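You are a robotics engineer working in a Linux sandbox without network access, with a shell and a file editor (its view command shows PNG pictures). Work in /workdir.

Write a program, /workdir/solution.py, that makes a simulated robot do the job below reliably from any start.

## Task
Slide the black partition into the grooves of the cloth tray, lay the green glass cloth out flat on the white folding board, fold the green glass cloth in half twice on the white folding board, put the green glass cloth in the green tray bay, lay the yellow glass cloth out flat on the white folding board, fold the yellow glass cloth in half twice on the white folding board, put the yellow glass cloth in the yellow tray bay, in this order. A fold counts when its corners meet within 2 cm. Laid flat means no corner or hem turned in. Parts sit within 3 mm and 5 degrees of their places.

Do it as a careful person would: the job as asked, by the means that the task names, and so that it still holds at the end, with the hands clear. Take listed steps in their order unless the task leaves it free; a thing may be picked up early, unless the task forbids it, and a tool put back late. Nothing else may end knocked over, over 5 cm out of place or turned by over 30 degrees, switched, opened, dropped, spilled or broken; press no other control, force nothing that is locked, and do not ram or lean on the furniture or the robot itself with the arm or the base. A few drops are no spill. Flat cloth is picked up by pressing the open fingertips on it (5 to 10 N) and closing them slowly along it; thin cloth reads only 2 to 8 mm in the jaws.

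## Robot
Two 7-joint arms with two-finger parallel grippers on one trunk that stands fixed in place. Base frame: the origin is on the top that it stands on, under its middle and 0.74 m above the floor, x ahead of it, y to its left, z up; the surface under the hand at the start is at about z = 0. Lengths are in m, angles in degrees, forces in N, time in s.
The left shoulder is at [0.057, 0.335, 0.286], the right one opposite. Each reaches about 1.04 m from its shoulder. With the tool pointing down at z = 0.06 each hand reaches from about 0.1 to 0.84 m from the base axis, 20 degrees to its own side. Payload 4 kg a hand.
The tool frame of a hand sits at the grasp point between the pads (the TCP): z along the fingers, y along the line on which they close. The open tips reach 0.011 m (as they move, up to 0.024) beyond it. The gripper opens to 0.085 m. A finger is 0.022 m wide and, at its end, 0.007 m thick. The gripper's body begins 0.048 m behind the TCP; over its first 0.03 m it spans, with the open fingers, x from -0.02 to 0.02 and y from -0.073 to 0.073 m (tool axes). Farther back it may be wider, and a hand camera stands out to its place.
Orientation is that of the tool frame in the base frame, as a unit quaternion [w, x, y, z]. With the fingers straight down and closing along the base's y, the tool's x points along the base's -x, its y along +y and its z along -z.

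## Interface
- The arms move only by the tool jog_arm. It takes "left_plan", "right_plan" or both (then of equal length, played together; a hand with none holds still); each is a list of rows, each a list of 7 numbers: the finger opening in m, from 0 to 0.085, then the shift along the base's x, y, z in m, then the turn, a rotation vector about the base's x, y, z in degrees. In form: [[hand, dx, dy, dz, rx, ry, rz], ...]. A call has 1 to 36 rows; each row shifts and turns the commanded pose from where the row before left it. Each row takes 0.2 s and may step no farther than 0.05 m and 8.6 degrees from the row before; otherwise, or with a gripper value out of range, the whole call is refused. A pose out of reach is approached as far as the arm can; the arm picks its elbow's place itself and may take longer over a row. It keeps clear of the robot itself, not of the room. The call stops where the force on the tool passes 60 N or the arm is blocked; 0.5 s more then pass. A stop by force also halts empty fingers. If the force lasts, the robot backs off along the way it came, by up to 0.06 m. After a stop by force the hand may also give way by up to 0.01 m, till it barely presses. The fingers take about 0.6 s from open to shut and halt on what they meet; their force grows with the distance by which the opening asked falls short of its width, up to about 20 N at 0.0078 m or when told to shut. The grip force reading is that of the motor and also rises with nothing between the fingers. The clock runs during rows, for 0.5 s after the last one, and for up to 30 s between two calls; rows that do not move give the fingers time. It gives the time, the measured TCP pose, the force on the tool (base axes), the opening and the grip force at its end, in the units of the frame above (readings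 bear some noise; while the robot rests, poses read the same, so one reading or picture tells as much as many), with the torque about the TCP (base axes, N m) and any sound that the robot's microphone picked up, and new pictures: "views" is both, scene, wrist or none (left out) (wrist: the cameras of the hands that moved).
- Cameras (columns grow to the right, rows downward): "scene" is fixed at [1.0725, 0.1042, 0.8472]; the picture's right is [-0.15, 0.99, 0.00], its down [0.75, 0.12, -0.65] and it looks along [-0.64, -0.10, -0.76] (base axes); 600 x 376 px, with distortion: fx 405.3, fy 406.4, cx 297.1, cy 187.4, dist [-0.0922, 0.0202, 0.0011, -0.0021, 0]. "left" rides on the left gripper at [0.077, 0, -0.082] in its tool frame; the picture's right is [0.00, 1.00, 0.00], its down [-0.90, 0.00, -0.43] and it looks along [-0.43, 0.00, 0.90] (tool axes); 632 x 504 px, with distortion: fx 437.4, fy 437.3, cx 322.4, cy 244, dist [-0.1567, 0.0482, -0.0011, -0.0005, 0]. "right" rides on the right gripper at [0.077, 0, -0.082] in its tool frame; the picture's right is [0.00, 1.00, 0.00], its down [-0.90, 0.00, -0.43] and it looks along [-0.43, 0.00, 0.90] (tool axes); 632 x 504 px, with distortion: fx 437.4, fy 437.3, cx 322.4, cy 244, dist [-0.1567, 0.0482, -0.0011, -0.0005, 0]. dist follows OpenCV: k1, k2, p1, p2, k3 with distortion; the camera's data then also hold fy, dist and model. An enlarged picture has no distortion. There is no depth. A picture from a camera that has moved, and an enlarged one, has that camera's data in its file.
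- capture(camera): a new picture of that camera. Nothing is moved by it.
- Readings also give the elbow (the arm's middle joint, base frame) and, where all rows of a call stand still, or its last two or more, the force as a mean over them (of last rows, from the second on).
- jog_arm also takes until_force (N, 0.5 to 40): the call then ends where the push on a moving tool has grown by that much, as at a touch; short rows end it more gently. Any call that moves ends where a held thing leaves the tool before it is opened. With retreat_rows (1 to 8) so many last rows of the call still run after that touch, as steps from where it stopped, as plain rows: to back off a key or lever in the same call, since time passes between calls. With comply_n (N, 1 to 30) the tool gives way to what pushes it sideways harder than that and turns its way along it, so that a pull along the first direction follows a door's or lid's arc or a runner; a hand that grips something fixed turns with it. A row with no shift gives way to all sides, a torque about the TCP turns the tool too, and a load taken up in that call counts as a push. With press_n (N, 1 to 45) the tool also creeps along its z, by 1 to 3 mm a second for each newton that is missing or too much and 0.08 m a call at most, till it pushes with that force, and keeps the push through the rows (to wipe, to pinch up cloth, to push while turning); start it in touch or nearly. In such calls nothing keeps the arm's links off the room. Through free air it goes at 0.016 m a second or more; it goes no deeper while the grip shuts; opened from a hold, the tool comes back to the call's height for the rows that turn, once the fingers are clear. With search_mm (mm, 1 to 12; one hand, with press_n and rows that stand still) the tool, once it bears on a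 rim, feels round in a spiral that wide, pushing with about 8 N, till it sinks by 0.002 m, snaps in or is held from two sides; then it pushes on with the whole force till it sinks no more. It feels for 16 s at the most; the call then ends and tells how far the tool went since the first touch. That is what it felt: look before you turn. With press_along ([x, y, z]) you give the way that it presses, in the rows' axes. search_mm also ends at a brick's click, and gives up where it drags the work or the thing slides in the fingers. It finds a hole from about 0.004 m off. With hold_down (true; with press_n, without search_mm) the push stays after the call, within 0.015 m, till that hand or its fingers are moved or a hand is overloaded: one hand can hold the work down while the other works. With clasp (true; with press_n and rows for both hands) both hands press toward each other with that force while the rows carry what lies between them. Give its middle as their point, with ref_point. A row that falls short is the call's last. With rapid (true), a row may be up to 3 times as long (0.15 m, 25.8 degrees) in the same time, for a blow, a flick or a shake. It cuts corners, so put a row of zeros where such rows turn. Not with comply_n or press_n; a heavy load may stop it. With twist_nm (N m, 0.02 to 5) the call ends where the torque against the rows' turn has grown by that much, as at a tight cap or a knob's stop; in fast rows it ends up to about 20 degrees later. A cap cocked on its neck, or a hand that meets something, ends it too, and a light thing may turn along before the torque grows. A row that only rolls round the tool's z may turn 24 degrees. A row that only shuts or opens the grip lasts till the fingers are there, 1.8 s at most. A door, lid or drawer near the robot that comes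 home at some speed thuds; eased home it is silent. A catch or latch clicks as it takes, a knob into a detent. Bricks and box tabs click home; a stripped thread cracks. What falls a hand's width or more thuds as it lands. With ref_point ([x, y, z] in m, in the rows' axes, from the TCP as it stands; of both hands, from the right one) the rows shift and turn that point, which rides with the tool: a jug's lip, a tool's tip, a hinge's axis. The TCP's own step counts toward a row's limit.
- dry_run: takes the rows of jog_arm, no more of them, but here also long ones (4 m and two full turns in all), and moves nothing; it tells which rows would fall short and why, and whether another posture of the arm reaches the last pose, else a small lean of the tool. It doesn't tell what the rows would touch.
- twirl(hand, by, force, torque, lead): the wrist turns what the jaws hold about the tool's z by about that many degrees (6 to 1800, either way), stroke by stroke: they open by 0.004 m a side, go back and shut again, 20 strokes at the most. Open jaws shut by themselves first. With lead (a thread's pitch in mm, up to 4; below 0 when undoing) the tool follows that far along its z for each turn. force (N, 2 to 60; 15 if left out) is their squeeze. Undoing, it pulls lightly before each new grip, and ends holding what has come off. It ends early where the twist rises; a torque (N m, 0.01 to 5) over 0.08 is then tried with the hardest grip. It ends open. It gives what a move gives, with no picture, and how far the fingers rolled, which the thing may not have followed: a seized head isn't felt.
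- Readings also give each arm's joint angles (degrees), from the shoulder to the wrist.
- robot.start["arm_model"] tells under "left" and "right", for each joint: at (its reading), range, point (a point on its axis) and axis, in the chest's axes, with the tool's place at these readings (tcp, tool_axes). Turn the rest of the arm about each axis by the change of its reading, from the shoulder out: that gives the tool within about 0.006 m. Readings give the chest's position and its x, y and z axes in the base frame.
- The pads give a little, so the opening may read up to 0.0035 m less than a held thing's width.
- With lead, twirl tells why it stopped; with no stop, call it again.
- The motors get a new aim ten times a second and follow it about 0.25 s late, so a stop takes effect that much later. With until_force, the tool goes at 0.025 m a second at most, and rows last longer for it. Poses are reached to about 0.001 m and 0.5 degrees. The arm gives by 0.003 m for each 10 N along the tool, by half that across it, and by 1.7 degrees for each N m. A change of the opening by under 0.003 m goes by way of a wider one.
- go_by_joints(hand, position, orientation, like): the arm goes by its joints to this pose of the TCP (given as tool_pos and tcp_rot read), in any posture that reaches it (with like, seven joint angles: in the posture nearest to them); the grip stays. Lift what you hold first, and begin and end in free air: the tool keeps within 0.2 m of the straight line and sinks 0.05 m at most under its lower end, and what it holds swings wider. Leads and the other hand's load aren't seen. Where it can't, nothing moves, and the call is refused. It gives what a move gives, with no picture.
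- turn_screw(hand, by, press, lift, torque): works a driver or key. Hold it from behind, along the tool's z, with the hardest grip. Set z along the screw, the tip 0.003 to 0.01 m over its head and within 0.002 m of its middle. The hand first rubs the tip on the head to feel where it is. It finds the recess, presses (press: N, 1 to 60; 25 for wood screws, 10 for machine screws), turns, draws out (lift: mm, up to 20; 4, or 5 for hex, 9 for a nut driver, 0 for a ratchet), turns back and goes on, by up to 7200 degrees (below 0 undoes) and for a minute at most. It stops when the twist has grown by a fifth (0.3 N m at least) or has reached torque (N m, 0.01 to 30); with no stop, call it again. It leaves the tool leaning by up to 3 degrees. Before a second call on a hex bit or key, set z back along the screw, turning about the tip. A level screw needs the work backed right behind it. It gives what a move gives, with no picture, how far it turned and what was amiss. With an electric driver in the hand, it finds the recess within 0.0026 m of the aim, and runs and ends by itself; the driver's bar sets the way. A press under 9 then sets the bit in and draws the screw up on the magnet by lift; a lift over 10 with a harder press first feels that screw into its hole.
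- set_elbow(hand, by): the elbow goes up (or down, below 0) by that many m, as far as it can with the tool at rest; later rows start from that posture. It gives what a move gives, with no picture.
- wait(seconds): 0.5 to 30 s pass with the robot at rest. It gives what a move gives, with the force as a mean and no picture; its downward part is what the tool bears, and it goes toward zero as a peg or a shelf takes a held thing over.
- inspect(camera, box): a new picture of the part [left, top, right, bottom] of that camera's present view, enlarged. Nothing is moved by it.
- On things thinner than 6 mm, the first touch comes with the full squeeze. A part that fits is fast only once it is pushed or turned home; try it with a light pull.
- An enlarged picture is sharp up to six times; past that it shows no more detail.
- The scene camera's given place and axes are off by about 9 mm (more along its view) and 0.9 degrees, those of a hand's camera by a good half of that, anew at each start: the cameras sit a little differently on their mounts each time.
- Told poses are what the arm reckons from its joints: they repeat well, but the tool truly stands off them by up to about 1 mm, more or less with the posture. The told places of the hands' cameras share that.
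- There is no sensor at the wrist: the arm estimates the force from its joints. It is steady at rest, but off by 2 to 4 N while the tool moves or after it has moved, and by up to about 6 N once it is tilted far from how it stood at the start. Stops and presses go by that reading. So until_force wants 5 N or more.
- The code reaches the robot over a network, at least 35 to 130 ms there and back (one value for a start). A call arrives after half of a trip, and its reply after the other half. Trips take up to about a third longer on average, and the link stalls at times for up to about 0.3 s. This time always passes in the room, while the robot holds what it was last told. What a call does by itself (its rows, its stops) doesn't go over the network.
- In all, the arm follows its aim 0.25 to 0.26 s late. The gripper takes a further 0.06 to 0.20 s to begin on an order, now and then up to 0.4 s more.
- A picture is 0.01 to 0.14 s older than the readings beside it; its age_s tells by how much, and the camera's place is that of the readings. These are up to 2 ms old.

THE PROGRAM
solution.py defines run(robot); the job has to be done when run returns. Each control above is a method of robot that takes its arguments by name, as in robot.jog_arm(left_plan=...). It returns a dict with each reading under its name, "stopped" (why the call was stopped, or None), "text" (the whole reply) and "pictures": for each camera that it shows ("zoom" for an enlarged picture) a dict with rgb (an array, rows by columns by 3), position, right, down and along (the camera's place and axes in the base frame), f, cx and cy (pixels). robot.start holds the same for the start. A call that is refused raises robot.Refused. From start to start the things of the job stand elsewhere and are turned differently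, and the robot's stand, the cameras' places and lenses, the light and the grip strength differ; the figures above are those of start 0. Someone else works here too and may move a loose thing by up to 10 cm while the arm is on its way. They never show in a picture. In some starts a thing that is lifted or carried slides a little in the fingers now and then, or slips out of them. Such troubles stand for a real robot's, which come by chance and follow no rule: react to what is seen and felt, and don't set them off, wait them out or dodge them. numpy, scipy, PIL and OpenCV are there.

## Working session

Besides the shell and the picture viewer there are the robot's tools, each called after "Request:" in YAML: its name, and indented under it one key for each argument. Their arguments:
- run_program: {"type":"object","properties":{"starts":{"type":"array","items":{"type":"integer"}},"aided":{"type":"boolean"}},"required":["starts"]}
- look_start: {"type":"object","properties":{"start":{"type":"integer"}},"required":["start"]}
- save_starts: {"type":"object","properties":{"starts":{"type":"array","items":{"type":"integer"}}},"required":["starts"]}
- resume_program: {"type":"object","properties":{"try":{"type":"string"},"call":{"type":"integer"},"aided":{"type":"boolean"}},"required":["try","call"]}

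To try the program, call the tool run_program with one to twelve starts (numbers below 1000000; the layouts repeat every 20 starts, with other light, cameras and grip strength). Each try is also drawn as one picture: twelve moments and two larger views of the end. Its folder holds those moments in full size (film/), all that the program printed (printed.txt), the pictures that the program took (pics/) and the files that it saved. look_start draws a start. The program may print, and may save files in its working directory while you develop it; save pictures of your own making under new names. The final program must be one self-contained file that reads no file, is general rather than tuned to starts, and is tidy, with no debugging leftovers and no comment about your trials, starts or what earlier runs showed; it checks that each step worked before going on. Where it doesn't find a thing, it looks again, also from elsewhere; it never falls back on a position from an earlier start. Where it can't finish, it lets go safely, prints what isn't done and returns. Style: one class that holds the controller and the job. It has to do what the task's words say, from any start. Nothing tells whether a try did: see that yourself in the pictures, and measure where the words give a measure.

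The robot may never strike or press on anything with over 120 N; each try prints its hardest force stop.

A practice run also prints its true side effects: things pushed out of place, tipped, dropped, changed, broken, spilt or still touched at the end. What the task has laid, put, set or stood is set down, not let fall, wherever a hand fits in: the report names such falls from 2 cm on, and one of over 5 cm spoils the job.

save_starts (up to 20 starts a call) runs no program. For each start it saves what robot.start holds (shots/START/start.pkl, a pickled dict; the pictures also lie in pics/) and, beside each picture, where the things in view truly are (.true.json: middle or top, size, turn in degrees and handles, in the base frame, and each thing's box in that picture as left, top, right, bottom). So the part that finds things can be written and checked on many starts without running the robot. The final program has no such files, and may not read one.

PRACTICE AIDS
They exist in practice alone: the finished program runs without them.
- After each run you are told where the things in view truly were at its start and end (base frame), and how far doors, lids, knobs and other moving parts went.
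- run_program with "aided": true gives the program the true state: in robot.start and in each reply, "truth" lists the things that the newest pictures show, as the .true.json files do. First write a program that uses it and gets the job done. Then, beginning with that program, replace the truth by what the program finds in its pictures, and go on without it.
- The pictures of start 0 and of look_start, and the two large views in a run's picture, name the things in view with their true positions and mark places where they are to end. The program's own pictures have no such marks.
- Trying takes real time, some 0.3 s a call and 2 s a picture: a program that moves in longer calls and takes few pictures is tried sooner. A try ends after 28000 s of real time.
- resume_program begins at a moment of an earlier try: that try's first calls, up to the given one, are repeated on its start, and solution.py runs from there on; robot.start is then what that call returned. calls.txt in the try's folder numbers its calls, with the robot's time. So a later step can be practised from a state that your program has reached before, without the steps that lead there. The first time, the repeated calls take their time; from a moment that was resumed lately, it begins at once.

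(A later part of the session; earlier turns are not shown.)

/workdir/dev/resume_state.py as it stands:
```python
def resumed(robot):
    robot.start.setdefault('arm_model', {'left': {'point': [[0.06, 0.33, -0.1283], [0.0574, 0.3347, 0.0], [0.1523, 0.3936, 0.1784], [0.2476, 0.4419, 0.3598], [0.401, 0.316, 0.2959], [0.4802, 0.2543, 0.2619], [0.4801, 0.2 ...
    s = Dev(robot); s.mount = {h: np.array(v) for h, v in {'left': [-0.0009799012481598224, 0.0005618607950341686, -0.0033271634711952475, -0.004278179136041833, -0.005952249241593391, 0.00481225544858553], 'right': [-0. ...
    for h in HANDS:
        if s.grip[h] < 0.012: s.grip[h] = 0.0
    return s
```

```bash
cd /workdir; ls; ls dev; wc -l dev/p*.py solution.py; cat dev/e24.py; cat dev/build.sh dev/v.sh
```

```text
__pycache__
dev
pics
runs
shots
solution.py
start0
base.py
build.sh
cal_test.py
cs.py
e1.py
e10.py
e11.py
e12.py
e13.py
e14.py
e15.py
e16.py
e17.py
e18.py
e19.py
e2.py
e20.py
e21.py
e22.py
e23.py
e24.py
e3.py
e4.py
e5.py
e6.py
e7.py
e8.py
e9.py
hooks.py
kin.py
last.sh
lib.py
mont.py
old_p5.txt
p0_head.py
p1_motion.py
p2_see.py
p3_part.py
p4_clothsee.py
p5_clothmove.py
p6_flat.py
p7_fold.py
resume_state.py
state.py
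t.py
tags.py
v.sh
vis.py
   100 dev/p0_head.py
   121 dev/p1_motion.py
   221 dev/p2_see.py
   121 dev/p3_part.py
   129 dev/p4_clothsee.py
    99 dev/p5_clothmove.py
   179 dev/p6_flat.py
    91 dev/p7_fold.py
  1150 solution.py
  2211 total
def run(robot):
    s = Dev(robot); i = s.index()
    s.first_inset = (0.036, 0.028)[i % 2]; s.must_stroke = ({1, -1}, set())[i // 6 % 2]
    s.fold1_start = (0.2, 0.14)[i // 2 % 2]; s.tilt1 = 30
    s.two_hands, s.fold2_start, s.tilt2 = ((True, -0.22, 20), (False, -0.22, 45), (True, -0.15, 20))[i % 3]; s.spine_inset = (0.012, 0.034)[i // 3 % 2]
    s.say('variant', i, s.first_inset, s.must_stroke, s.fold1_start, s.two_hands, s.fold2_start, s.spine_inset)
    s.calibrate(); s.stand = s.find_partition(); hold = s.check_hold(s.take_partition(s.stand))
    s.say('slid', s.slide_in(hold, 0)); s.let_go(['left'], 0.03)
    for colour in (('green',), ('yellow',))[i % 4 == 3]:
        s.colour = colour; x = 0.03
        for n in range(3):
            seen = s.lay_flat(colour, s.board[:2] if n else None)
            if s.fold_once(seen, x): break
        else: return
        for n in range(3):
            seen = s.find_cloth(colour, s.board[:2]); s.gaps('fold1'); s.log(s.square(seen))
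            if s.fold_twice(seen, x): break
        else: return
        s.locate_tray()
        for n in range(3):
            seen = s.find_cloth(colour, s.board[:2]); s.gaps('fold2'); s.log(s.square(seen))
            if s.put_away(seen): break
        s.view('left', s.at(s.tray, BAY_OFFSET * (1 if colour == 'green' else -1), 0), 0.3, 5); s.tag('look'); s.gaps('bay')
#!/bin/bash
cd /workdir; cat dev/p[0-9]_*.py dev/hooks.py dev/resume_state.py dev/$1.py > solution.py; python3 -m py_compile solution.py; date
#!/bin/bash
cd /workdir; dev/build.sh $1 > /dev/null; echo "$2" >> solution.py
```

```bash
cd /workdir; cat dev/p0_head.py dev/p1_motion.py
```

```text
"""Fits the partition into the cloth tray, then lays out, folds and stores two glass cloths."""
import itertools
from types import SimpleNamespace

import cv2
import numpy as np
from scipy.ndimage import gaussian_filter1d, minimum_filter1d
from scipy.optimize import least_squares
from scipy.spatial.transform import Rotation

HANDS = ("left", "right")
SIDE = {"left": 1, "right": -1}
OTHER = {"left": "right", "right": "left"}
UP = np.array([0.0, 0.0, 1.0])
FINGERS_DOWN = Rotation.from_quat([0, 1, 0, 0])

OPEN = 0.085                                  # widest opening of the jaws
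CAMERA = np.array([0.077, 0.0, -0.082])       # a hand's camera in its tool frame
WRIST = 0.3095                                # from the wrist's centre to the TCP
REACH = (0.275, 0.705)                        # nearest and farthest that the wrist is sent from its shoulder
YAW_RANGE = (-5.0, 275.0)                     # turns that suit the left wrist; mirrored for the right
GIVE = 0.0003                                 # m for each N along the tool

BOARD = (0.346, 0.356, 0.005)                 # size along its x and y, height of its top
TRAY = (0.38, 0.2, 0.036)
TRAY_FLOOR, TRAY_WALL = 0.004, 0.004
BAY_OFFSET = 0.094                            # from the grooves to the middle of a bay
LABEL = (0.16, 0.17)                          # the coloured floor of a bay
PARTITION = (0.003, 0.19, 0.06)
STAND = (0.03, 0.04)
CLOTH = 0.274                                 # side of a cloth
TABLE = (0.05, 0.85, -0.6, 0.75)              # where things are looked for: x from, to, y from, to


class ClothJob:
    """The two-arm controller, its picture processing and the job."""

    def __init__(self, robot):
        self.robot = robot
        self.now = robot.start
        self.grip = {h: float(np.clip(self.now[h + "_opening"], 0, OPEN)) for h in HANDS}
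        self.pressed = {h: 0.0 for h in HANDS}
        self.gripped = {h: (0.04, None) for h in HANDS}
        self.mount = {h: np.zeros(6) for h in HANDS}
        self.shoulder = {h: np.add(self.now["chest position"], robot.start["arm_model"][h]["point"][1]) for h in HANDS}
        self.board = self.tray = self.stand = None

    # ---------------------------------------------------------------- geometry

    @staticmethod
    def unit(v):
        return np.asarray(v, float) / max(np.linalg.norm(v), 1e-9)

    @staticmethod
    def way(degrees):
        """Level unit vector with this heading."""
        return np.array([np.cos(np.radians(degrees)), np.sin(np.radians(degrees))])

    @staticmethod
    def heading(v):
        return float(np.degrees(np.arctan2(v[1], v[0])))

    @staticmethod
    def wrap(degrees, period=360.0):
        return (degrees + period / 2) % period - period / 2

    @classmethod
    def at(cls, frame, x, y, z=None):
        """Base position of a point given in a level frame (x, y, heading)."""
        xy = np.array(frame[:2]) + x * cls.way(frame[2]) + y * cls.way(frame[2] + 90)
        return xy if z is None else np.append(xy, z)

    @classmethod
    def within(cls, frame, points):
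        """Level base positions expressed in a frame (x, y, heading)."""
        d = np.asarray(points)[..., :2] - frame[:2]
        return np.stack([d @ cls.way(frame[2]), d @ cls.way(frame[2] + 90)], -1)

    @staticmethod
    def pose(position, yaw, lean=(0.0, 0.0)):
        """A tool pose: position, turn about the vertical, and the degrees by which the fingers lean to x and y."""
        return np.array([*position, yaw, *lean], float)

    @staticmethod
    def attitude(pose):
        lean = Rotation.from_rotvec([pose[5], -pose[4], 0], degrees=True)
        return lean * Rotation.from_euler("z", pose[3], degrees=True) * FINGERS_DOWN

    @classmethod
    def as_pose(cls, position, attitude, rough_yaw):
        along = attitude.apply(UP)
        lean = cls.unit(along[:2]) * np.degrees(np.arctan2(np.hypot(*along[:2]), -along[2]))
        upright = Rotation.from_rotvec([lean[1], -lean[0], 0], degrees=True).inv() * attitude
        return cls.pose(position, rough_yaw + cls.wrap(cls.heading(upright.apply([-1, 0, 0])) - rough_yaw), lean)

    @staticmethod
    def tip_length(opening):
        """How far the fingertips reach beyond the TCP."""
        return 0.0248 - 1.9 * opening ** 2

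    # ---------------------------------------------------------------- moving

    def where(self, hand):
        """The measured pose, its yaw unwound by the reading of the last joint."""
        w, x, y, z = self.now[hand + "_tcp_rot"]
        rough = SIDE[hand] * (135 - self.now[hand + "_joint angles"][6])
        return self.as_pose(self.now[hand + "_tool_pos"], Rotation.from_quat([x, y, z, w]), rough)

    def force(self, hand):
        return np.array(self.now[hand + "_ft_force"], float)

    def holds(self, hand):
        return self.grip[hand] == 0 and self.now[hand + "_opening"] > 0.001

    def yaws(self, hand, yaw, period=180.0):
        """The yaws that this wrist can take and that equal this one but for whole periods."""
        options = self.wrap(yaw, period) + period * np.arange(-3, 4)
        return [y for y in options if YAW_RANGE[0] <= SIDE[hand] * y <= YAW_RANGE[1]]

    def stretch(self, hand, pose):
        """Distance from the shoulder to the wrist at this pose."""
        return np.linalg.norm(pose[:3] - WRIST * self.attitude(pose).apply(UP) - self.shoulder[hand])

    def in_reach(self, hand, pose, way=None):
        """This pose, leaned (in line with the shoulder, or along a given line) as far as the reach demands."""
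        outward = self.unit(pose[:2] - self.shoulder[hand][:2])
        way = outward if way is None else way * np.sign(way @ outward + 1e-9)
        pose = pose.copy()
        while self.stretch(hand, pose) > REACH[1] and np.hypot(*pose[4:]) < 50:
            pose[4:] += way
        while self.stretch(hand, pose) < REACH[0] and np.hypot(*pose[4:]) < 30:
            pose[4:] -= way
        return pose

    def tips(self, hand):
        """Where the fingertips are."""
        pose = self.where(hand)
        return pose[:3] + self.tip_length(self.grip[hand]) * self.attitude(pose).apply(UP)

    def by_tips(self, hand, tips, yaw, lean=(0.0, 0.0), way=None):
        """The pose, in reach, that brings the lowest edge of the fingertips to this place."""
        length = self.tip_length(self.grip[hand])
        pose = self.in_reach(hand, self.pose(tips + length * UP, yaw, lean), way)
        across, _, along = self.attitude(pose).as_matrix().T
        pose[:3] = tips - length * along + 0.01 * abs(across[2]) * UP
        return pose

    def jog(self, plans, **options):
        """Plays rows of any number; tells whether all of them ran."""
        for first in range(0, len(next(iter(plans.values()))), 36):
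            rows = {h + "_plan": np.array(plan[first:first + 36], float).tolist() for h, plan in plans.items()}
            self.now = self.robot.jog_arm(**rows, **options)
            if self.now["stopped"]:
                return False
        return True

    def move(self, routes, step=0.045, turn=8.0, rest=0, **options):
        """Takes one or both hands through their lists of poses, in step with each other."""
        last = {h: self.where(h) for h in routes}
        for h in routes:
            last[h][:3] += GIVE * self.pressed[h] * self.attitude(last[h]).apply(UP)
            self.pressed[h] = 0.0
        plans = {h: [] for h in routes}
        for goals in zip(*routes.values()):
            legs = {h: goal - last[h] for h, goal in zip(routes, goals)}
            count = max(max(np.linalg.norm(d[:3]) / step, (abs(d[3]) + np.hypot(*d[4:])) / turn) for d in legs.values())
            count = max(1, int(np.ceil(count)))
            for h, leg in legs.items():
                for _ in range(count):
                    goal = last[h] + leg / count
                    roll = (self.attitude(goal) * self.attitude(last[h]).inv()).as_rotvec(degrees=True)
                    plans[h].append([self.grip[h], *leg[:3] / count, *roll])
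                    last[h] = goal
        for h in routes:
            plans[h] += [[self.grip[h]] + [0] * 6] * rest
        return self.jog(plans, **options)

    def travel(self, goals, height=0.16, rest=1):
        """Brings empty hands to these poses, quickly and clear of all that is on the table."""
        routes = {}
        for h, goal in goals.items():
            rise, over = self.where(h), goal.copy()
            rise[2], over[2] = max(rise[2], height), max(over[2], height)
            routes[h] = [self.in_reach(h, rise), self.in_reach(h, over), goal]
        for k in (2, 0):
            if all(np.allclose(r[k], r[1] if k else self.where(h), atol=1e-3) for h, r in routes.items()):
                routes = {h: r[:k] + r[k + 1:] for h, r in routes.items()}
        if not self.move(routes, step=0.07, turn=15.0, rest=rest, rapid=True):
            self.move({h: [goal] for h, goal in goals.items()}, rest=rest)

    def set_grip(self, hands, opening, rows=2):
        for h in hands:
            self.grip[h] = opening
        self.jog({h: [[opening] + [0] * 6] * rows for h in hands})

    def shifted(self, hand, by):
        """The present pose, shifted."""
        pose = self.where(hand)
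        pose[:3] += by
        return pose

    def rest_pose(self, hand):
        return self.pose((0.36, SIDE[hand] * 0.42, 0.26), SIDE[hand] * 90)

    def park(self, *hands):
        """Takes hands aside; an elbow that has swung inward or sunk is put right there."""
        self.travel({h: self.rest_pose(h) for h in hands}, rest=0)
        for h in hands:
            elbow = self.now[h + "_elbow"]
            if SIDE[h] * elbow[1] < 0.27 or elbow[2] < 0.58 or abs(self.where(h)[3] - SIDE[h] * 90) > 10:
                self.straighten(h)

    def straighten(self, hand):
        pose = self.rest_pose(hand)
        x, y, z, w = self.attitude(pose).as_quat()
        like = [-45, 15, -45, 112, 12, 60, 80]
        try:
            self.now = self.robot.go_by_joints(hand=hand, position=pose[:3].tolist(), orientation=[w, x, y, z], like=like)
        except self.robot.Refused:
            self.now = self.robot.set_elbow(hand=hand, by=0.2)
```

```bash
cd /workdir; cat dev/p2_see.py dev/p3_part.py
```

```text
    # ---------------------------------------------------------------- pictures

    @staticmethod
    def axes(pic):
        return np.stack([pic["right"], pic["down"], pic["along"]], 1)

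    @classmethod
    def remounted(cls, pic, error):
        """The picture with its told place and axes corrected by the error of the camera's mount."""
        u, _, v = np.linalg.svd(pic["told"][1])
        axes = u @ v @ Rotation.from_rotvec(error[3:]).as_matrix()
        return dict(pic, position=pic["told"][0] + u @ v @ error[:3], right=axes[:, 0], down=axes[:, 1], along=axes[:, 2])

    def picture(self, camera):
        pic = dict(self.robot.capture(camera=camera)["pictures"][camera], camera=camera)
        if camera == "scene":
            return pic
        pic.update(told=(pic["position"], self.axes(pic)), opening=self.now[camera + "_opening"])
        return self.remounted(pic, self.mount[camera])

    def view_pose(self, hand, target, height, yaw, slant=15.0):
        """Where the hand has to be for its camera, at this height, to see the target slanting down."""
        camera = np.append(target[:2] - self.way(yaw) * height * np.tan(np.radians(slant)), height)
        upright = self.pose((0, 0, 0), yaw)
        return self.in_reach(hand, self.pose(camera - self.attitude(upright).apply(CAMERA), yaw))

    def view(self, hand, target, height, yaw, slant=15.0):
        self.grip[hand] = OPEN
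        self.travel({hand: self.view_pose(hand, target, height, yaw, slant)}, rest=2)
        return self.picture(hand)

    def survey(self):
        """Pictures of the table: by the scene camera, then by the hands' cameras from several places."""
        yield self.picture("scene")
        for hand, spots in (("left", ((0.5, 0.15), (0.5, 0.42), (0.3, 0.2))), ("right", ((0.5, -0.2), (0.3, -0.2)))):
            self.park(OTHER[hand])
            for spot in spots:
                yield self.view(hand, np.array(spot), 0.44, SIDE[hand] * 90)

    def search(self, finder, name):
        for pic in self.survey():
            found = finder(pic)
            if found is not None:
                return found
        raise RuntimeError("the %s was not found" % name)

    @classmethod
    def project(cls, pic, points):
        local = (np.asarray(points, float) - pic["position"]) @ cls.axes(pic)
        x, y = np.moveaxis(local[..., :2] / np.maximum(local[..., 2:], 1e-6), -1, 0)
        k1, k2, p1, p2, k3 = pic["dist"]
        r2 = np.minimum(x * x + y * y, 2.0)
        gain = 1 + r2 * (k1 + r2 * (k2 + r2 * k3))
        u = x * gain + 2 * p1 * x * y + p2 * (r2 + 2 * x * x)
        v = y * gain + p1 * (r2 + 2 * y * y) + 2 * p2 * x * y
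        return np.stack([pic["cx"] + pic["f"] * u, pic["cy"] + pic["fy"] * v], -1).astype(np.float32)

    @staticmethod
    def unhidden(pic, pixels):
        """Which pixels lie in the picture and are not covered by the camera's own fingers."""
        u, v = pixels[..., 0], pixels[..., 1]
        rows, columns = pic["rgb"].shape[:2]
        inside = (u > 2) & (u < columns - 3) & (v > 2) & (v < rows - 3)
        if pic["camera"] == "scene":
            return inside
        beyond_tips = v < pic["cy"] + (0.12 if pic["opening"] > 0.08 else 0.03) * pic["f"]
        return inside & (beyond_tips | (np.abs(u - pic["cx"]) < (3.9 * pic["opening"] - 0.06) * pic["f"]))

    @classmethod
    def top_view(cls, pic, box, z, cell):
        """The picture as a map of the level z (rows along x, columns along y), and which cells it shows."""
        x, y = np.meshgrid(np.arange(box[0], box[1], cell), np.arange(box[2], box[3], cell), indexing="ij")
        pixels = cls.project(pic, np.stack([x, y, np.full_like(x, z)], -1))
        return cv2.remap(pic["rgb"], pixels, None, cv2.INTER_LINEAR).astype(np.float32), cls.unhidden(pic, pixels)

    @staticmethod
    def coloured(image, colour):
        """Mask of the green or the yellow parts of an image."""
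        red, green, blue = np.moveaxis(np.log(cv2.GaussianBlur(image, (0, 0), 0.8) + 8), -1, 0)
        tint = green - (red + blue) / 2
        if colour == "green":
            return (tint > 0.11) & (green > red + 0.07) & (green > blue - 0.03) & (green > 3.6)
        return (tint > 0.14) & (red > blue + 0.55) & (red > green - 0.03) & (red > 3.9)

    @classmethod
    def rectangles(cls, mask, box, cell, clean):
        """For each patch of a map: its frame (y along the longer side), length, width and how well it fills them."""
        mask = cv2.morphologyEx(mask.astype(np.uint8), cv2.MORPH_OPEN, np.ones((int(clean / cell) | 1,) * 2))
        for contour in cv2.findContours(mask, cv2.RETR_EXTERNAL, cv2.CHAIN_APPROX_SIMPLE)[0]:
            corners = cv2.boxPoints(cv2.minAreaRect(contour))[:, ::-1] * cell + [box[0], box[2]]
            short, long = sorted((corners[1] - corners[0], corners[2] - corners[1]), key=np.linalg.norm)
            length, width = np.linalg.norm(long), np.linalg.norm(short)
            frame = np.array([*corners.mean(0), cls.wrap(cls.heading(long) - 90, 180)])
            yield frame, length, width, cv2.contourArea(contour) * cell ** 2 / max(length * width, 1e-9)

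    def spot_board(self, pic):
        image, shown = self.top_view(pic, TABLE, BOARD[2], 0.004)
        white = image.min(2) * shown
        for share in (0.7, 0.8, 0.6):
            for frame, length, width, fill in self.rectangles(white > share * np.percentile(white, 96), TABLE, 0.004, 0.06):
                if 0.32 < width and length < 0.39 and fill > 0.85:
                    return np.array([*frame[:2], self.wrap(frame[2], 90)])
        return None

    def spot_tray(self, pic):
        """The tray's frame; its x points to the green bay."""
        image, shown = self.top_view(pic, TABLE, TRAY_FLOOR, 0.003)
        labels = [[frame for frame, length, width, fill in self.rectangles(self.coloured(image, c) & shown, TABLE, 0.003, 0.009)
                   if 0.1 < width and length < 0.19 and fill > 0.82] for c in ("green", "yellow")]
        for green in labels[0]:
            for yellow in labels[1]:
                apart = green[:2] - yellow[:2]
                if abs(np.linalg.norm(apart) - 2 * BAY_OFFSET) < 0.03:
                    return np.array([*(green[:2] + yellow[:2]) / 2, self.heading(apart)])
        return None

    def spot_partition(self, pic, z=PARTITION[2] / 2):
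        image, shown = self.top_view(pic, TABLE, z, 0.002)
        red, blue = image[..., 0], image[..., 2]
        table = shown & (blue > 1.2 * red)
        if not table.any():
            return None
        dark = shown & (blue < 0.62 * np.median(blue[table])) & (blue < 1.25 * red + 2) & (blue > 0.6 * image[..., 1])
        dark = cv2.morphologyEx(dark.astype(np.uint8), cv2.MORPH_CLOSE, np.ones((3, 3)))
        found = [(abs(length - PARTITION[1]), tuple(frame)) for frame, length, width, fill in self.rectangles(dark, TABLE, 0.002, 0.006)
                 if 0.16 < length < 0.27 and width < 0.11 and fill > 0.5]
        return np.array(min(found)[1]) if found else None

    # ---------------------------------------------------------------- fitting outlines

    @staticmethod
    def contrast(pic, kind):
        """An image in which a thing of this kind is brighter than what surrounds it."""
        red, green, blue = np.moveaxis(pic["rgb"].astype(np.float32), -1, 0)
        return {"white": red, "label": green - np.minimum(red, blue), "black": -100 * np.log(blue + 30)}[kind]

    @classmethod
    def level_edges(cls, frame, size, z, kind, offset=0.0):
        """The edges of a level rectangle, each as (one end, other end, way out, kind of contrast)."""
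        corners = [cls.at(frame, offset + sx * size[0] / 2, sy * size[1] / 2, z) for sx, sy in ((1, -1), (1, 1), (-1, 1), (-1, -1))]
        return [(corners[k], corners[(k + 1) % 4], np.append(cls.way(frame[2] + 90 * k), 0), kind) for k in range(4)]

    @classmethod
    def edge_rays(cls, pic, edge, span):
        """Rays (in the camera's axes) to where the picture shows this edge, at most span from where it should be."""
        a, b, out, kind = edge
        spots = a + np.linspace(0.06, 0.94, 25)[:, None] * (b - a)
        offsets = np.arange(-span, span + 1e-9, 0.00025)
        pixels = cls.project(pic, spots[:, None] + offsets[:, None] * out)
        profile = cv2.remap(cls.contrast(pic, kind), pixels, None, cv2.INTER_LINEAR)
        slope = -4 * np.gradient(cv2.GaussianBlur(profile, (0, 0), 2.5, sigmaY=0.01), axis=1)
        shown = cls.unhidden(pic, pixels)
        peak, row = (slope * shown).argmax(1), np.arange(len(spots))
        k = np.clip(peak, 4, len(offsets) - 5)
        good = (k == peak) & (slope[row, k] > 5) & shown[row, k - 4] & shown[row, k + 4]
        before, top, after = (slope[row, k + d] for d in (-1, 0, 1))
        found = offsets[k] + 0.000125 * (before - after) / np.minimum(before - 2 * top + after, -1e-9)
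        return ((spots + found[:, None] * out)[good] - pic["position"]) @ cls.axes(pic)

    @classmethod
    def fit(cls, model, guess, spread, spans):
        """Fits numbers so that the edges lie on the pictures; model(numbers) lists (picture, edges).

        Gives the numbers and the share of the expected edge points that agree with them."""
        numbers = guess = np.array(guess, float)

        def misses(x):
            rows = []
            for (pic, edges), found in zip(model(x), rays):
                for (a, b, _, _), ray in zip(edges, found):
                    normal = cls.unit(np.cross(a - pic["position"], b - a))
                    rows.append(ray @ cls.axes(pic).T @ normal / 0.0004)
            return np.concatenate(rows + [2 * (x - guess) / spread])

        for span in spans:
            rays = [[cls.edge_rays(pic, edge, span) for edge in edges] for pic, edges in model(numbers)]
            result = least_squares(misses, numbers, x_scale=spread, loss="cauchy" if span < 0.01 else "soft_l1", max_nfev=25)
            numbers = result.x
        expected = sum(cls.unhidden(pic, cls.project(pic, a + np.linspace(0.06, 0.94, 25)[:, None] * (b - a))).sum()
                       for pic, edges in model(numbers) for a, b, _, _ in edges)
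        return numbers, np.sum(np.abs(result.fun[:-len(guess)]) < 3) / max(expected, 20)

    @classmethod
    def tray_edges(cls, frame, label=LABEL, rim=True):
        edges = [e for side in (1, -1) for e in cls.level_edges(frame, label, TRAY_FLOOR, "label", side * BAY_OFFSET)]
        return edges + cls.level_edges(frame, TRAY, TRAY[2], "white") if rim else edges

    def calibrate(self):
        """Finds the board and the tray, and from several views of them the errors of the hands' camera mounts."""
        self.park(*HANDS)
        board, tray = self.search(self.spot_board, "folding board"), self.search(self.spot_tray, "cloth tray")
        self.park(*HANDS)
        of_board, of_tray = [], []
        for hand in ("right", "left"):
            s = SIDE[hand]
            for x, y, height, yaw in ((-0.02, 0.1, 0.4, 90), (-0.04, -0.02, 0.36, 10), (-0.07, 0.16, 0.27, 10),
                                      (-0.12, 0.13, 0.26, 180), (-0.12, -0.05, 0.3, 180)):
                of_board.append(self.view(hand, self.at(board, x, s * y), height, s * yaw))
            if hand == "right":
                self.park(hand)
        for x, y, yaw in ((0.06, 0.04, 180), (-0.04, -0.04, 180), (0, 0.02, 90)):
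            of_tray.append(self.view("left", self.at(tray, x, y), 0.3, yaw, 12))
        self.adjust(self.refine(board, of_board, self.spot_board), self.refine(tray, of_tray, self.spot_tray), of_board, of_tray)

    @staticmethod
    def refine(frame, pictures, finder):
        return next((found for found in map(finder, pictures) if found is not None), frame)

    def adjust(self, board, tray, of_board, of_tray):
        def model(x):
            seen = [self.remounted(p, x[:6] if p["camera"] == "left" else x[6:12]) for p in of_board + of_tray]
            edges = [self.level_edges(x[12:15], x[18:20], BOARD[2], "white")] * len(of_board)
            return list(zip(seen, edges + [self.tray_edges(x[15:18], x[20:22], rim=False)] * len(of_tray)))

        guess = [0] * 12 + [*board, *tray, *BOARD[:2], *LABEL]
        spread = np.array(([0.004] * 3 + [0.008] * 3) * 2 + [0.05, 0.05, 10] * 2 + [0.003] * 4)
        x, share = self.fit(model, guess, spread, (0.02, 0.01, 0.004, 0.002))
        if share < 0.5:
            raise RuntimeError("the board and the tray could not be measured")
        self.mount, self.board, self.tray = {"left": x[:6], "right": x[6:12]}, x[12:15], x[15:18]

    # ---------------------------------------------------------------- the partition

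    @classmethod
    def plate_edges(cls, pic, centre, turn):
        """The partition's outline as this picture shows it; turn gives its axes (thickness, length, height)."""
        normal, along, up = turn.as_matrix().T
        facing = np.sign((pic["position"] - centre) @ normal) * normal * PARTITION[0] / 2
        edges = []
        for out, reach, run in ((up, 2, along), (-up, 2, along), (along, 1, up), (-along, 1, up)):
            middle = centre + out * PARTITION[reach] / 2
            middle = middle - facing * np.sign((pic["position"] - middle) @ out)
            half = run * PARTITION[3 - reach] / 2
            edges.append((middle - half, middle + half, out, "black"))
        return edges

    def fit_plate(self, pictures, frame, z, tip=0.0, spans=(0.02, 0.008, 0.003)):
        """Level frame of the partition with its middle at z, tipped over by so many degrees, and how well it fits."""
        def model(x):
            turn = Rotation.from_euler("yz", [tip, x[2]], degrees=True)
            return [(pic, self.plate_edges(pic, np.append(x[:2], z), turn)) for pic in pictures]

        return self.fit(model, frame, np.array([0.03, 0.03, 10]), spans)

    def face_views(self, frame):
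        """Two pictures of the partition's face."""
        yaw = min(self.yaws("left", frame[2]), key=lambda y: abs(y - 170))
        return [self.view("left", self.at(frame, 0, y), 0.26, yaw, slant) for y, slant in ((0.03, 28), (-0.03, 20))]

    def find_partition(self):
        """The frame of the standing partition."""
        beside_board = np.append(self.at(self.board, -BOARD[0] / 2 - 0.04, 0), self.board[2])
        guess = self.spot_partition(self.view("left", beside_board[:2], 0.36, 180, 20))
        pictures = self.survey()
        while True:
            if guess is not None:
                self.park("right")
                views = self.face_views(guess)
                frame, share = self.fit_plate(views, self.refine(guess, views, self.spot_partition), PARTITION[2] / 2)
                if share > 0.55:
                    return frame
            pic = next(pictures, None)
            if pic is None:
                raise RuntimeError("the partition was not found standing")
            guess = self.spot_partition(pic)

    def still_stands(self, pic, frame):
        """Whether the picture shows the partition's top edge where it was measured."""
        across = np.linspace(-0.004, 0.004, 17)
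        strip = [[self.at(frame, x, y, PARTITION[2]) for x in across] for y in np.linspace(-0.05, 0.05, 60)]
        profile = np.median(cv2.remap(pic["rgb"].astype(np.float32), self.project(pic, strip), None, cv2.INTER_LINEAR), axis=0)
        return np.abs(profile[3:] - profile[:-3]).sum(1).max() > 14

    def take_partition(self, frame):
        """Draws the standing partition up out of its stand; gives its middle and axes in the tool frame."""
        yaw = min(self.yaws("left", frame[2] + 90), key=lambda y: abs(y - 90))
        self.grip["left"] = 0.05
        self.travel({"left": self.pose(self.at(frame, 0.03, 0, 0.12), yaw)}, rest=2)
        if not self.still_stands(self.picture("left"), frame):
            return None
        self.move({"left": [self.pose(self.at(frame, 0, 0, 0.092), yaw)]}, rest=1)
        if self.move({"left": [self.pose(self.at(frame, 0, 0, 0.053), yaw)]}, until_force=8):
            self.set_grip(["left"], 0.0, 4)
        tool = self.where("left")
        if self.holds("left"):
            self.move({"left": [self.shifted("left", 0.065 * UP)]}, step=0.015)
        if not self.holds("left"):
            self.set_grip(["left"], 0.05)
            return None
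        inverse = self.attitude(tool).inv()
        return (inverse.apply(self.at(frame, 0, 0, PARTITION[2] / 2) - tool[:3]) * [1, 0, 1],
                inverse * Rotation.from_euler("z", tool[3] - 90, degrees=True))

    def check_hold(self, hold):
        """Shows the held partition to the right camera; gives how it sits in the fingers now."""
        yaw = self.board[2] + 90
        self.move({"left": [self.pose(self.at(self.board, 0.0, 0.03, 0.12), yaw)]}, step=0.035)
        tool = self.where("left")
        centre, turn = tool[:3] + self.attitude(tool).apply(hold[0]), self.attitude(tool) * hold[1]
        self.grip["right"] = OPEN
        lens = self.at(self.board, -0.26, 0.0, 0.27)
        watch = self.pose((0, 0, 0), self.board[2] - 5, 28 * self.way(self.board[2]))
        watch[:3] = lens - self.attitude(watch).apply(CAMERA)
        self.travel({"right": watch}, rest=2)
        pic = self.picture("right")
        self.park("right")

        def slid(x):
            return centre + turn.apply([0, x[0], x[1]]), turn * Rotation.from_euler("x", x[2], degrees=True)

        x, share = self.fit(lambda x: [(pic, self.plate_edges(pic, *slid(x)))], np.zeros(3), np.array([0.02, 0.02, 15]), (0.02, 0.008, 0.003))
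        self.log("hold", x, share)
        if share < 0.4 or (np.hypot(*x[:2]) < 0.002 and abs(x[2]) < 1):
            return hold
        inverse = self.attitude(tool).inv()
        return inverse.apply(slid(x)[0] - tool[:3]), inverse * slid(x)[1]

    def holding(self, hold, centre, turn):
        """The pose of the left hand that puts the partition's middle and axes there."""
        attitude = turn * hold[1].inv()
        return self.as_pose(centre - attitude.apply(hold[0]), attitude, 90)

    def slide_in(self, hold, shift):
        """Lowers the held partition into the grooves; tells whether it went home."""
        heading = self.wrap(self.tray[2], 180)
        level = Rotation.from_euler("z", heading, degrees=True)
        frame = np.array([*self.tray[:2], heading])

        def pose(bottom):
            return self.holding(hold, self.at(frame, 0, shift, bottom + PARTITION[2] / 2), level)

        self.move({"left": [pose(TRAY[2] + 0.03)]}, step=0.035)
        self.move({"left": [pose(TRAY[2] + 0.004)]}, step=0.02, rest=1)
        self.move({"left": [pose(TRAY_FLOOR - 0.003)]}, step=0.005, until_force=10)
        short = self.where("left")[2] - pose(TRAY_FLOOR)[2]
        self.log("short", short, self.force("left"), self.now["left_torque"])
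        if short < 0.002 and self.holds("left"):
            return True
        self.move({"left": [self.shifted("left", (TRAY[2] + 0.035 - short) * UP)]}, step=0.015)
        return False
```

```bash
cd /workdir; cat dev/p4_clothsee.py dev/p5_clothmove.py
```

```text
    # ---------------------------------------------------------------- seeing a cloth

    def surface(self, xy):
        """Height of the board or the table at this place."""
        return BOARD[2] if np.all(np.abs(self.within(self.board, xy)) < np.array(BOARD[:2]) / 2) else 0.0

    @staticmethod
    def filled(polygon, box, cell, shape):
        """The cells of a map that this polygon covers."""
        return cv2.fillPoly(np.zeros(shape, np.uint8), [np.int32(np.round((np.array(polygon) - [box[0], box[2]])[:, ::-1] / cell))], 1) > 0

    def cloth_map(self, pic, colour, box, z, cell):
        """Maps of where the picture shows this cloth, and of where it could show it; the tray is left out."""
        image, shown = self.top_view(pic, box, z, cell)
        tray = [self.at(self.tray, sx * TRAY[0] / 2, sy * TRAY[1] / 2) for sx, sy in ((1, 1), (1, -1), (-1, -1), (-1, 1))]
        shown &= ~self.filled(tray, box, cell, shown.shape)
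        return self.coloured(image, colour) & shown, shown

    def outline(self, pic, colour, z=BOARD[2] + 0.0015):
        """The cloth's outline, counterclockwise with a point every millimetre; None where it is not seen."""
        cell = 0.001 if pic["camera"] != "scene" else 0.002
        mask = self.cloth_map(pic, colour, TABLE, z, cell)[0].astype(np.uint8)
        mask = cv2.morphologyEx(mask, cv2.MORPH_OPEN, cv2.getStructuringElement(cv2.MORPH_CROSS, (3, 3)))
        contour = max(cv2.findContours(mask, cv2.RETR_EXTERNAL, cv2.CHAIN_APPROX_NONE)[0], key=cv2.contourArea, default=None)
        if contour is None or cv2.contourArea(contour) * cell ** 2 < 0.003:
            return None
        ring = gaussian_filter1d(contour[:, 0, ::-1] * cell + [TABLE[0], TABLE[2]], 1.0, axis=0, mode="wrap")
        ring = ring if cv2.contourArea(ring.astype(np.float32), True) > 0 else ring[::-1]
        ring = np.vstack([ring, ring[:1]])
        run = np.append(0, np.cumsum(np.linalg.norm(np.diff(ring, axis=0), axis=1)))
        return np.stack([np.interp(np.arange(0, run[-1], 0.001), run, c) for c in ring.T], 1)

    @staticmethod
    def cross(a, b):
        return a[..., 0] * b[..., 1] - a[..., 1] * b[..., 0]

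    @classmethod
    def straight_run(cls, points, slack):
        """How many of these points keep near a straight line."""
        for count in range(12, len(points), 3):
            if np.abs(cls.cross(points[:count] - points[0], cls.unit(points[count] - points[0]))).max() > slack + 0.02 * count / 1000:
                return count - 3
        return len(points)

    @classmethod
    def corners(cls, ring):
        """The outline's corners: tip, the way in, both legs (ways and straight lengths), angle and bluntness."""
        ahead, behind = np.roll(ring, -12, 0) - ring, np.roll(ring, 12, 0) - ring
        angles = np.degrees(np.arctan2(cls.cross(ahead, behind), np.sum(ahead * behind, 1))) % 360
        found = []
        for k in np.flatnonzero((angles < 140) & (angles == minimum_filter1d(angles, 21, mode="wrap"))):
            sides = [ring[(k + sense * np.arange(3, min(320, len(ring) // 2))) % len(ring)] for sense in (1, -1)]
            lengths = np.array([cls.straight_run(side, 0.0015) for side in sides])
            ends = [side[:min(length, 30)] for side, length in zip(sides, lengths)]
            legs = np.array([cls.unit(end[len(end) // 2:].mean(0) - end[:len(end) // 2].mean(0)) for end in ends])
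            if cls.cross(*legs) < 0.2:
                continue
            tip = ends[0].mean(0) + legs[0] * cls.cross(ends[1].mean(0) - ends[0].mean(0), legs[1]) / cls.cross(*legs)
            found.append(SimpleNamespace(tip=tip, inward=cls.unit(legs.sum(0)), legs=legs, lengths=(lengths + 3) / 1000, index=k,
                                         angle=np.degrees(np.arccos(legs[0] @ legs[1])), blunt=np.linalg.norm(ring - tip, axis=1).min()))
        for corner in found:
            corner.merit = (np.exp(-((corner.angle - 88) / 20) ** 2) * np.exp(-(max(corner.blunt - 0.002, 0) / 0.002) ** 2)
                            * np.sqrt(min(corner.lengths.min(), 0.06) / 0.06))
        return sorted(found, key=lambda corner: -corner.merit)

    @classmethod
    def quad(cls, ring):
        """For a four-sided outline: where its sides meet (counterclockwise), and how far the cloth falls short of each place."""
        box = cv2.boxPoints(cv2.minAreaRect(ring.astype(np.float32)))
        tips = []
        for k in np.sort([np.linalg.norm(ring - corner, axis=1).argmin() for corner in box]):
            sides = [ring[(k + sense * np.arange(18, 60)) % len(ring)] for sense in (1, -1)]
            legs = [cls.unit(side[21:].mean(0) - side[:21].mean(0)) for side in sides]
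            tips.append(sides[0].mean(0) + legs[0] * cls.cross(sides[1].mean(0) - sides[0].mean(0), legs[1]) / max(cls.cross(*legs), 0.5))
        return np.array(tips), np.array([np.linalg.norm(ring - tip, axis=1).min() for tip in tips])

    @staticmethod
    def cover(ring):
        """The share of a whole cloth's area that lies within this outline."""
        return cv2.contourArea(ring.astype(np.float32)) / CLOTH ** 2

    def in_view(self, pic, points, margin=0.006):
        """Which of these places the picture shows together with their surroundings."""
        around = np.asarray(points)[:, None] + margin * np.array([[1, 0], [0, 1], [-1, 0], [0, -1]])
        return self.unhidden(pic, self.project(pic, np.concatenate([around, np.full_like(around[..., :1], BOARD[2])], -1))).all(1)

    def sight(self, pic, colour, centre):
        """What a picture shows of the cloth near this place: its outline, its corners, and whether that is all of it."""
        ring = self.outline(pic, colour, self.surface(centre) + 0.0015)
        if ring is None:
            return None
        return SimpleNamespace(colour=colour, ring=ring, centre=(ring.min(0) + ring.max(0)) / 2, cover=self.cover(ring),
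                               corners=[c for c in self.corners(ring) if self.in_view(pic, [c.tip], 0.012)[0]],
                               whole=self.in_view(pic, ring).all())

    def find_cloth(self, colour, near=None):
        """Looks at the whole cloth with a hand's camera, starting where it is thought to be."""
        seen = None
        for _ in range(5):
            if near is None:
                self.park(*HANDS)
                near = self.search(lambda pic: self.outline(pic, colour), colour + " cloth").mean(0)
            on_board = self.within(self.board, near)[1] > -BOARD[1] / 2
            hand = "left" if on_board else "right"
            self.park(OTHER[hand])
            seen = self.sight(self.view(hand, near, 0.5 if on_board else 0.38, SIDE[hand] * 5, 21 if on_board else 17), colour, near)
            if seen and seen.whole:
                break
            near = seen.centre if seen else None
        if seen is None:
            raise RuntimeError("the %s cloth was not found" % colour)
        return seen

    def agreement(self, hand, place, seen):
        """The share of the surroundings of this place that the hand's camera shows as they were seen before."""
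        box = (place[0] - 0.06, place[0] + 0.06, place[1] - 0.06, place[1] + 0.06)
        mask, shown = self.cloth_map(self.picture(hand), seen.colour, box, self.surface(place) + 0.0015, 0.002)
        expected = self.filled(seen.ring, box, 0.002, mask.shape) & shown
        return (mask & expected).sum() / max((mask | expected).sum(), 1)

    def lopsidedness(self, hand, colour, inward):
        """By how much the cloth reaches farther to one side of the ridge that this hand holds than to the other."""
        tips, pic = self.tips(hand)[:2], self.picture(hand)
        out = np.arange(-0.15, 0.1505, 0.001)
        lines = tips + np.linspace(0.012, 0.028, 9)[:, None, None] * inward + out[:, None] * self.way(self.heading(inward) + 90)
        pixels = self.project(pic, np.concatenate([lines, np.full_like(lines[..., :1], BOARD[2] + 0.002)], -1))
        on_cloth = out[self.coloured(cv2.remap(pic["rgb"], pixels, None, cv2.INTER_LINEAR).astype(np.float32), colour).mean(0) > 0.5]
        return abs(on_cloth.min() + on_cloth.max()) if len(on_cloth) else CLOTH

    # ---------------------------------------------------------------- handling a cloth

    def pinch_yaw(self, hand, inward, then=0.0):
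        """A yaw at which the fingers close along this way and which leaves room for a turn by so much."""
        options = self.wrap(self.heading(inward) - 90, 180) + 180 * np.arange(-2, 3)
        return min(options, key=lambda yaw: max(abs(SIDE[hand] * y - np.mean(YAW_RANGE)) for y in (yaw, yaw + then)))

    def has_room(self, hand, place, yaw, opening):
        """Whether the hand reaches this place and its fingers, so far open, come down clear of the tray and the stand."""
        pose = self.by_tips(hand, np.append(place, 0.005), yaw, way=self.way(yaw))
        span = place + np.linspace(-1, 1, 7)[:, None] * (opening / 2 + 0.015) * self.way(yaw + 90)
        beyond = [(np.abs(self.within(frame, span)) - np.array(size[:2]) / 2).max(1).min() for frame, size in ((self.tray, TRAY), (self.stand, STAND))]
        return np.hypot(*pose[4:]) < 28 and min(beyond) > 0.016 and place[0] > 0.17 and SIDE[hand] * place[1] > -0.22

    def splay(self, places):
        """For hands at these places, the leans that keep their wrists apart."""
        middle = np.mean(list(places.values()), 0)
        return {h: self.unit(middle - place) * np.clip(250 * (0.1 - np.linalg.norm(middle - place)), 0, 10) for h, place in places.items()}

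    def hover(self, spots, opening):
        """Brings the fingertips over their spots (place, yaw); gives the poses in which they nearly touch."""
        leans, down = self.splay({h: spot[0] for h, spot in spots.items()}), {}
        for h, (place, yaw, *_) in spots.items():
            self.grip[h] = opening
            down[h] = self.by_tips(h, np.append(place, self.surface(place) + 0.004), yaw, leans[h], self.way(yaw))
        self.travel({h: pose + [0, 0, 0.055, 0, 0, 0] for h, pose in down.items()}, height=0.1, rest=2)
        return down

    def press(self, drifts, openings, force=6.0):
        """Presses the fingertips down, then takes the jaws through these openings while each hand drifts so far."""
        self.jog({h: [[self.grip[h]] + [0] * 6] * 4 + [[width, *np.divide(drift, len(openings)), 0, 0, 0, 0] for width in openings]
                  for h, drift in drifts.items()}, press_n=force)
        for h in drifts:
            self.grip[h], self.pressed[h] = openings[-1], force

    def lift(self, hands, by, step=0.025, rest=0):
        return self.move({h: [self.shifted(h, by * UP)] for h in hands}, step=step, rest=rest)

    def pinch(self, spots, opening, seen):
        """Pinches cloth up: gathers it to a ridge while pressing, eases off, and shuts on the ridge.

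        spots gives for each hand the place, the yaw, and the way to the finger that is to stay where it lands."""
        down = self.hover(spots, opening)
        if any(self.agreement(h, spot[0], seen) < 0.5 for h, spot in spots.items()):
            return False
        self.move({h: [pose] for h, pose in down.items()}, step=0.025)
        gathered = max(opening - 0.036, 0.012)
        self.press({h: spot[2] * (opening - gathered) / 2 for h, spot in spots.items()}, [(opening + gathered) / 2, gathered])
        self.lift(spots, 0.0016)
        self.set_grip(spots, 0.0, 1)
        self.lift(spots, 0.02, step=0.01)
        self.gripped.update({h: (opening, self.heading(spot[2]) - spot[1] if spot[2].any() else None) for h, spot in spots.items()})
        return all(self.holds(h) for h in spots)

    def put_down(self, hands=HANDS):
        """Sets down what these hands hold, and opens them while they press, which draws their ridges flat again."""
        hands = [h for h in hands if self.holds(h)]
        if not hands:
            return
        down, drifts = {}, {}
        for h in hands:
            place, yaw, (opening, stay) = self.tips(h)[:2], self.where(h)[3], self.gripped[h]
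            down[h] = [self.by_tips(h, np.append(place, self.surface(place) + 0.004), yaw,
                                    self.splay({k: self.tips(k)[:2] for k in hands})[h], self.way(yaw))]
            drifts[h] = np.zeros(2) if stay is None else -self.way(yaw + stay) * (opening / 2 + 0.002)
        self.move(down, step=0.02)
        self.press(drifts, np.linspace(0, max(self.gripped[h][0] for h in hands) + 0.004, 4)[1:])
        self.lift(hands, 0.06)

    def let_go(self, hands, opening=0.03):
        self.set_grip(hands, opening)
        self.lift(hands, 0.07)

    def together(self, hands, middle, z, turn=0.0, tilt=(0.0, 0.0), wider=0.0):
        """Poses that take the hands as one: the middle of their fingertips to this place, turned about it and tilted."""
        centre = np.mean([self.tips(h)[:2] for h in hands], 0)
        arms = {h: self.tips(h)[:2] - centre for h in hands}
        places = {h: middle + self.way(self.heading(arm) + turn) * (np.linalg.norm(arm) + wider / 2) for h, arm in arms.items()}
        leans = self.splay(places)
        return {h: self.by_tips(h, np.append(places[h], z), self.where(h)[3] + turn, leans[h] + tilt) for h in hands}

    def carry(self, stations, **options):
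        """Takes the hands through these stations; tells whether they still hold the cloth."""
        self.move({h: [station[h] for station in stations] for h in stations[0]}, **options)
        return all(self.holds(h) for h in stations[0])

    def hang(self, hands, place, z, turn=0.0):
        """Lifts the cloth off and brings it over this place."""
        start = np.mean([self.tips(h)[:2] for h in hands], 0)
        return self.carry([self.together(hands, start + (place - start) * k / 3, z * min(1, 0.4 + 0.3 * k), turn * k / 3)
                           for k in (1, 2, 3)], step=0.035, rest=2)

    def drape(self, hands, end, z, tilt=0.0):
        """Trails the hanging cloth down until the fingertips are at this place and height."""
        start = np.mean([self.tips(h) for h in hands], 0)
        back = self.unit(start[:2] - end)
        return self.carry([self.together(hands, start[:2] + (end - start[:2]) * gone, z + (start[2] - z) * high, 0, back * tilt * gone)
                           for gone, high in ((0.27, 0.8), (0.55, 0.54), (0.82, 0.23), (1, 0))], step=0.025)
```

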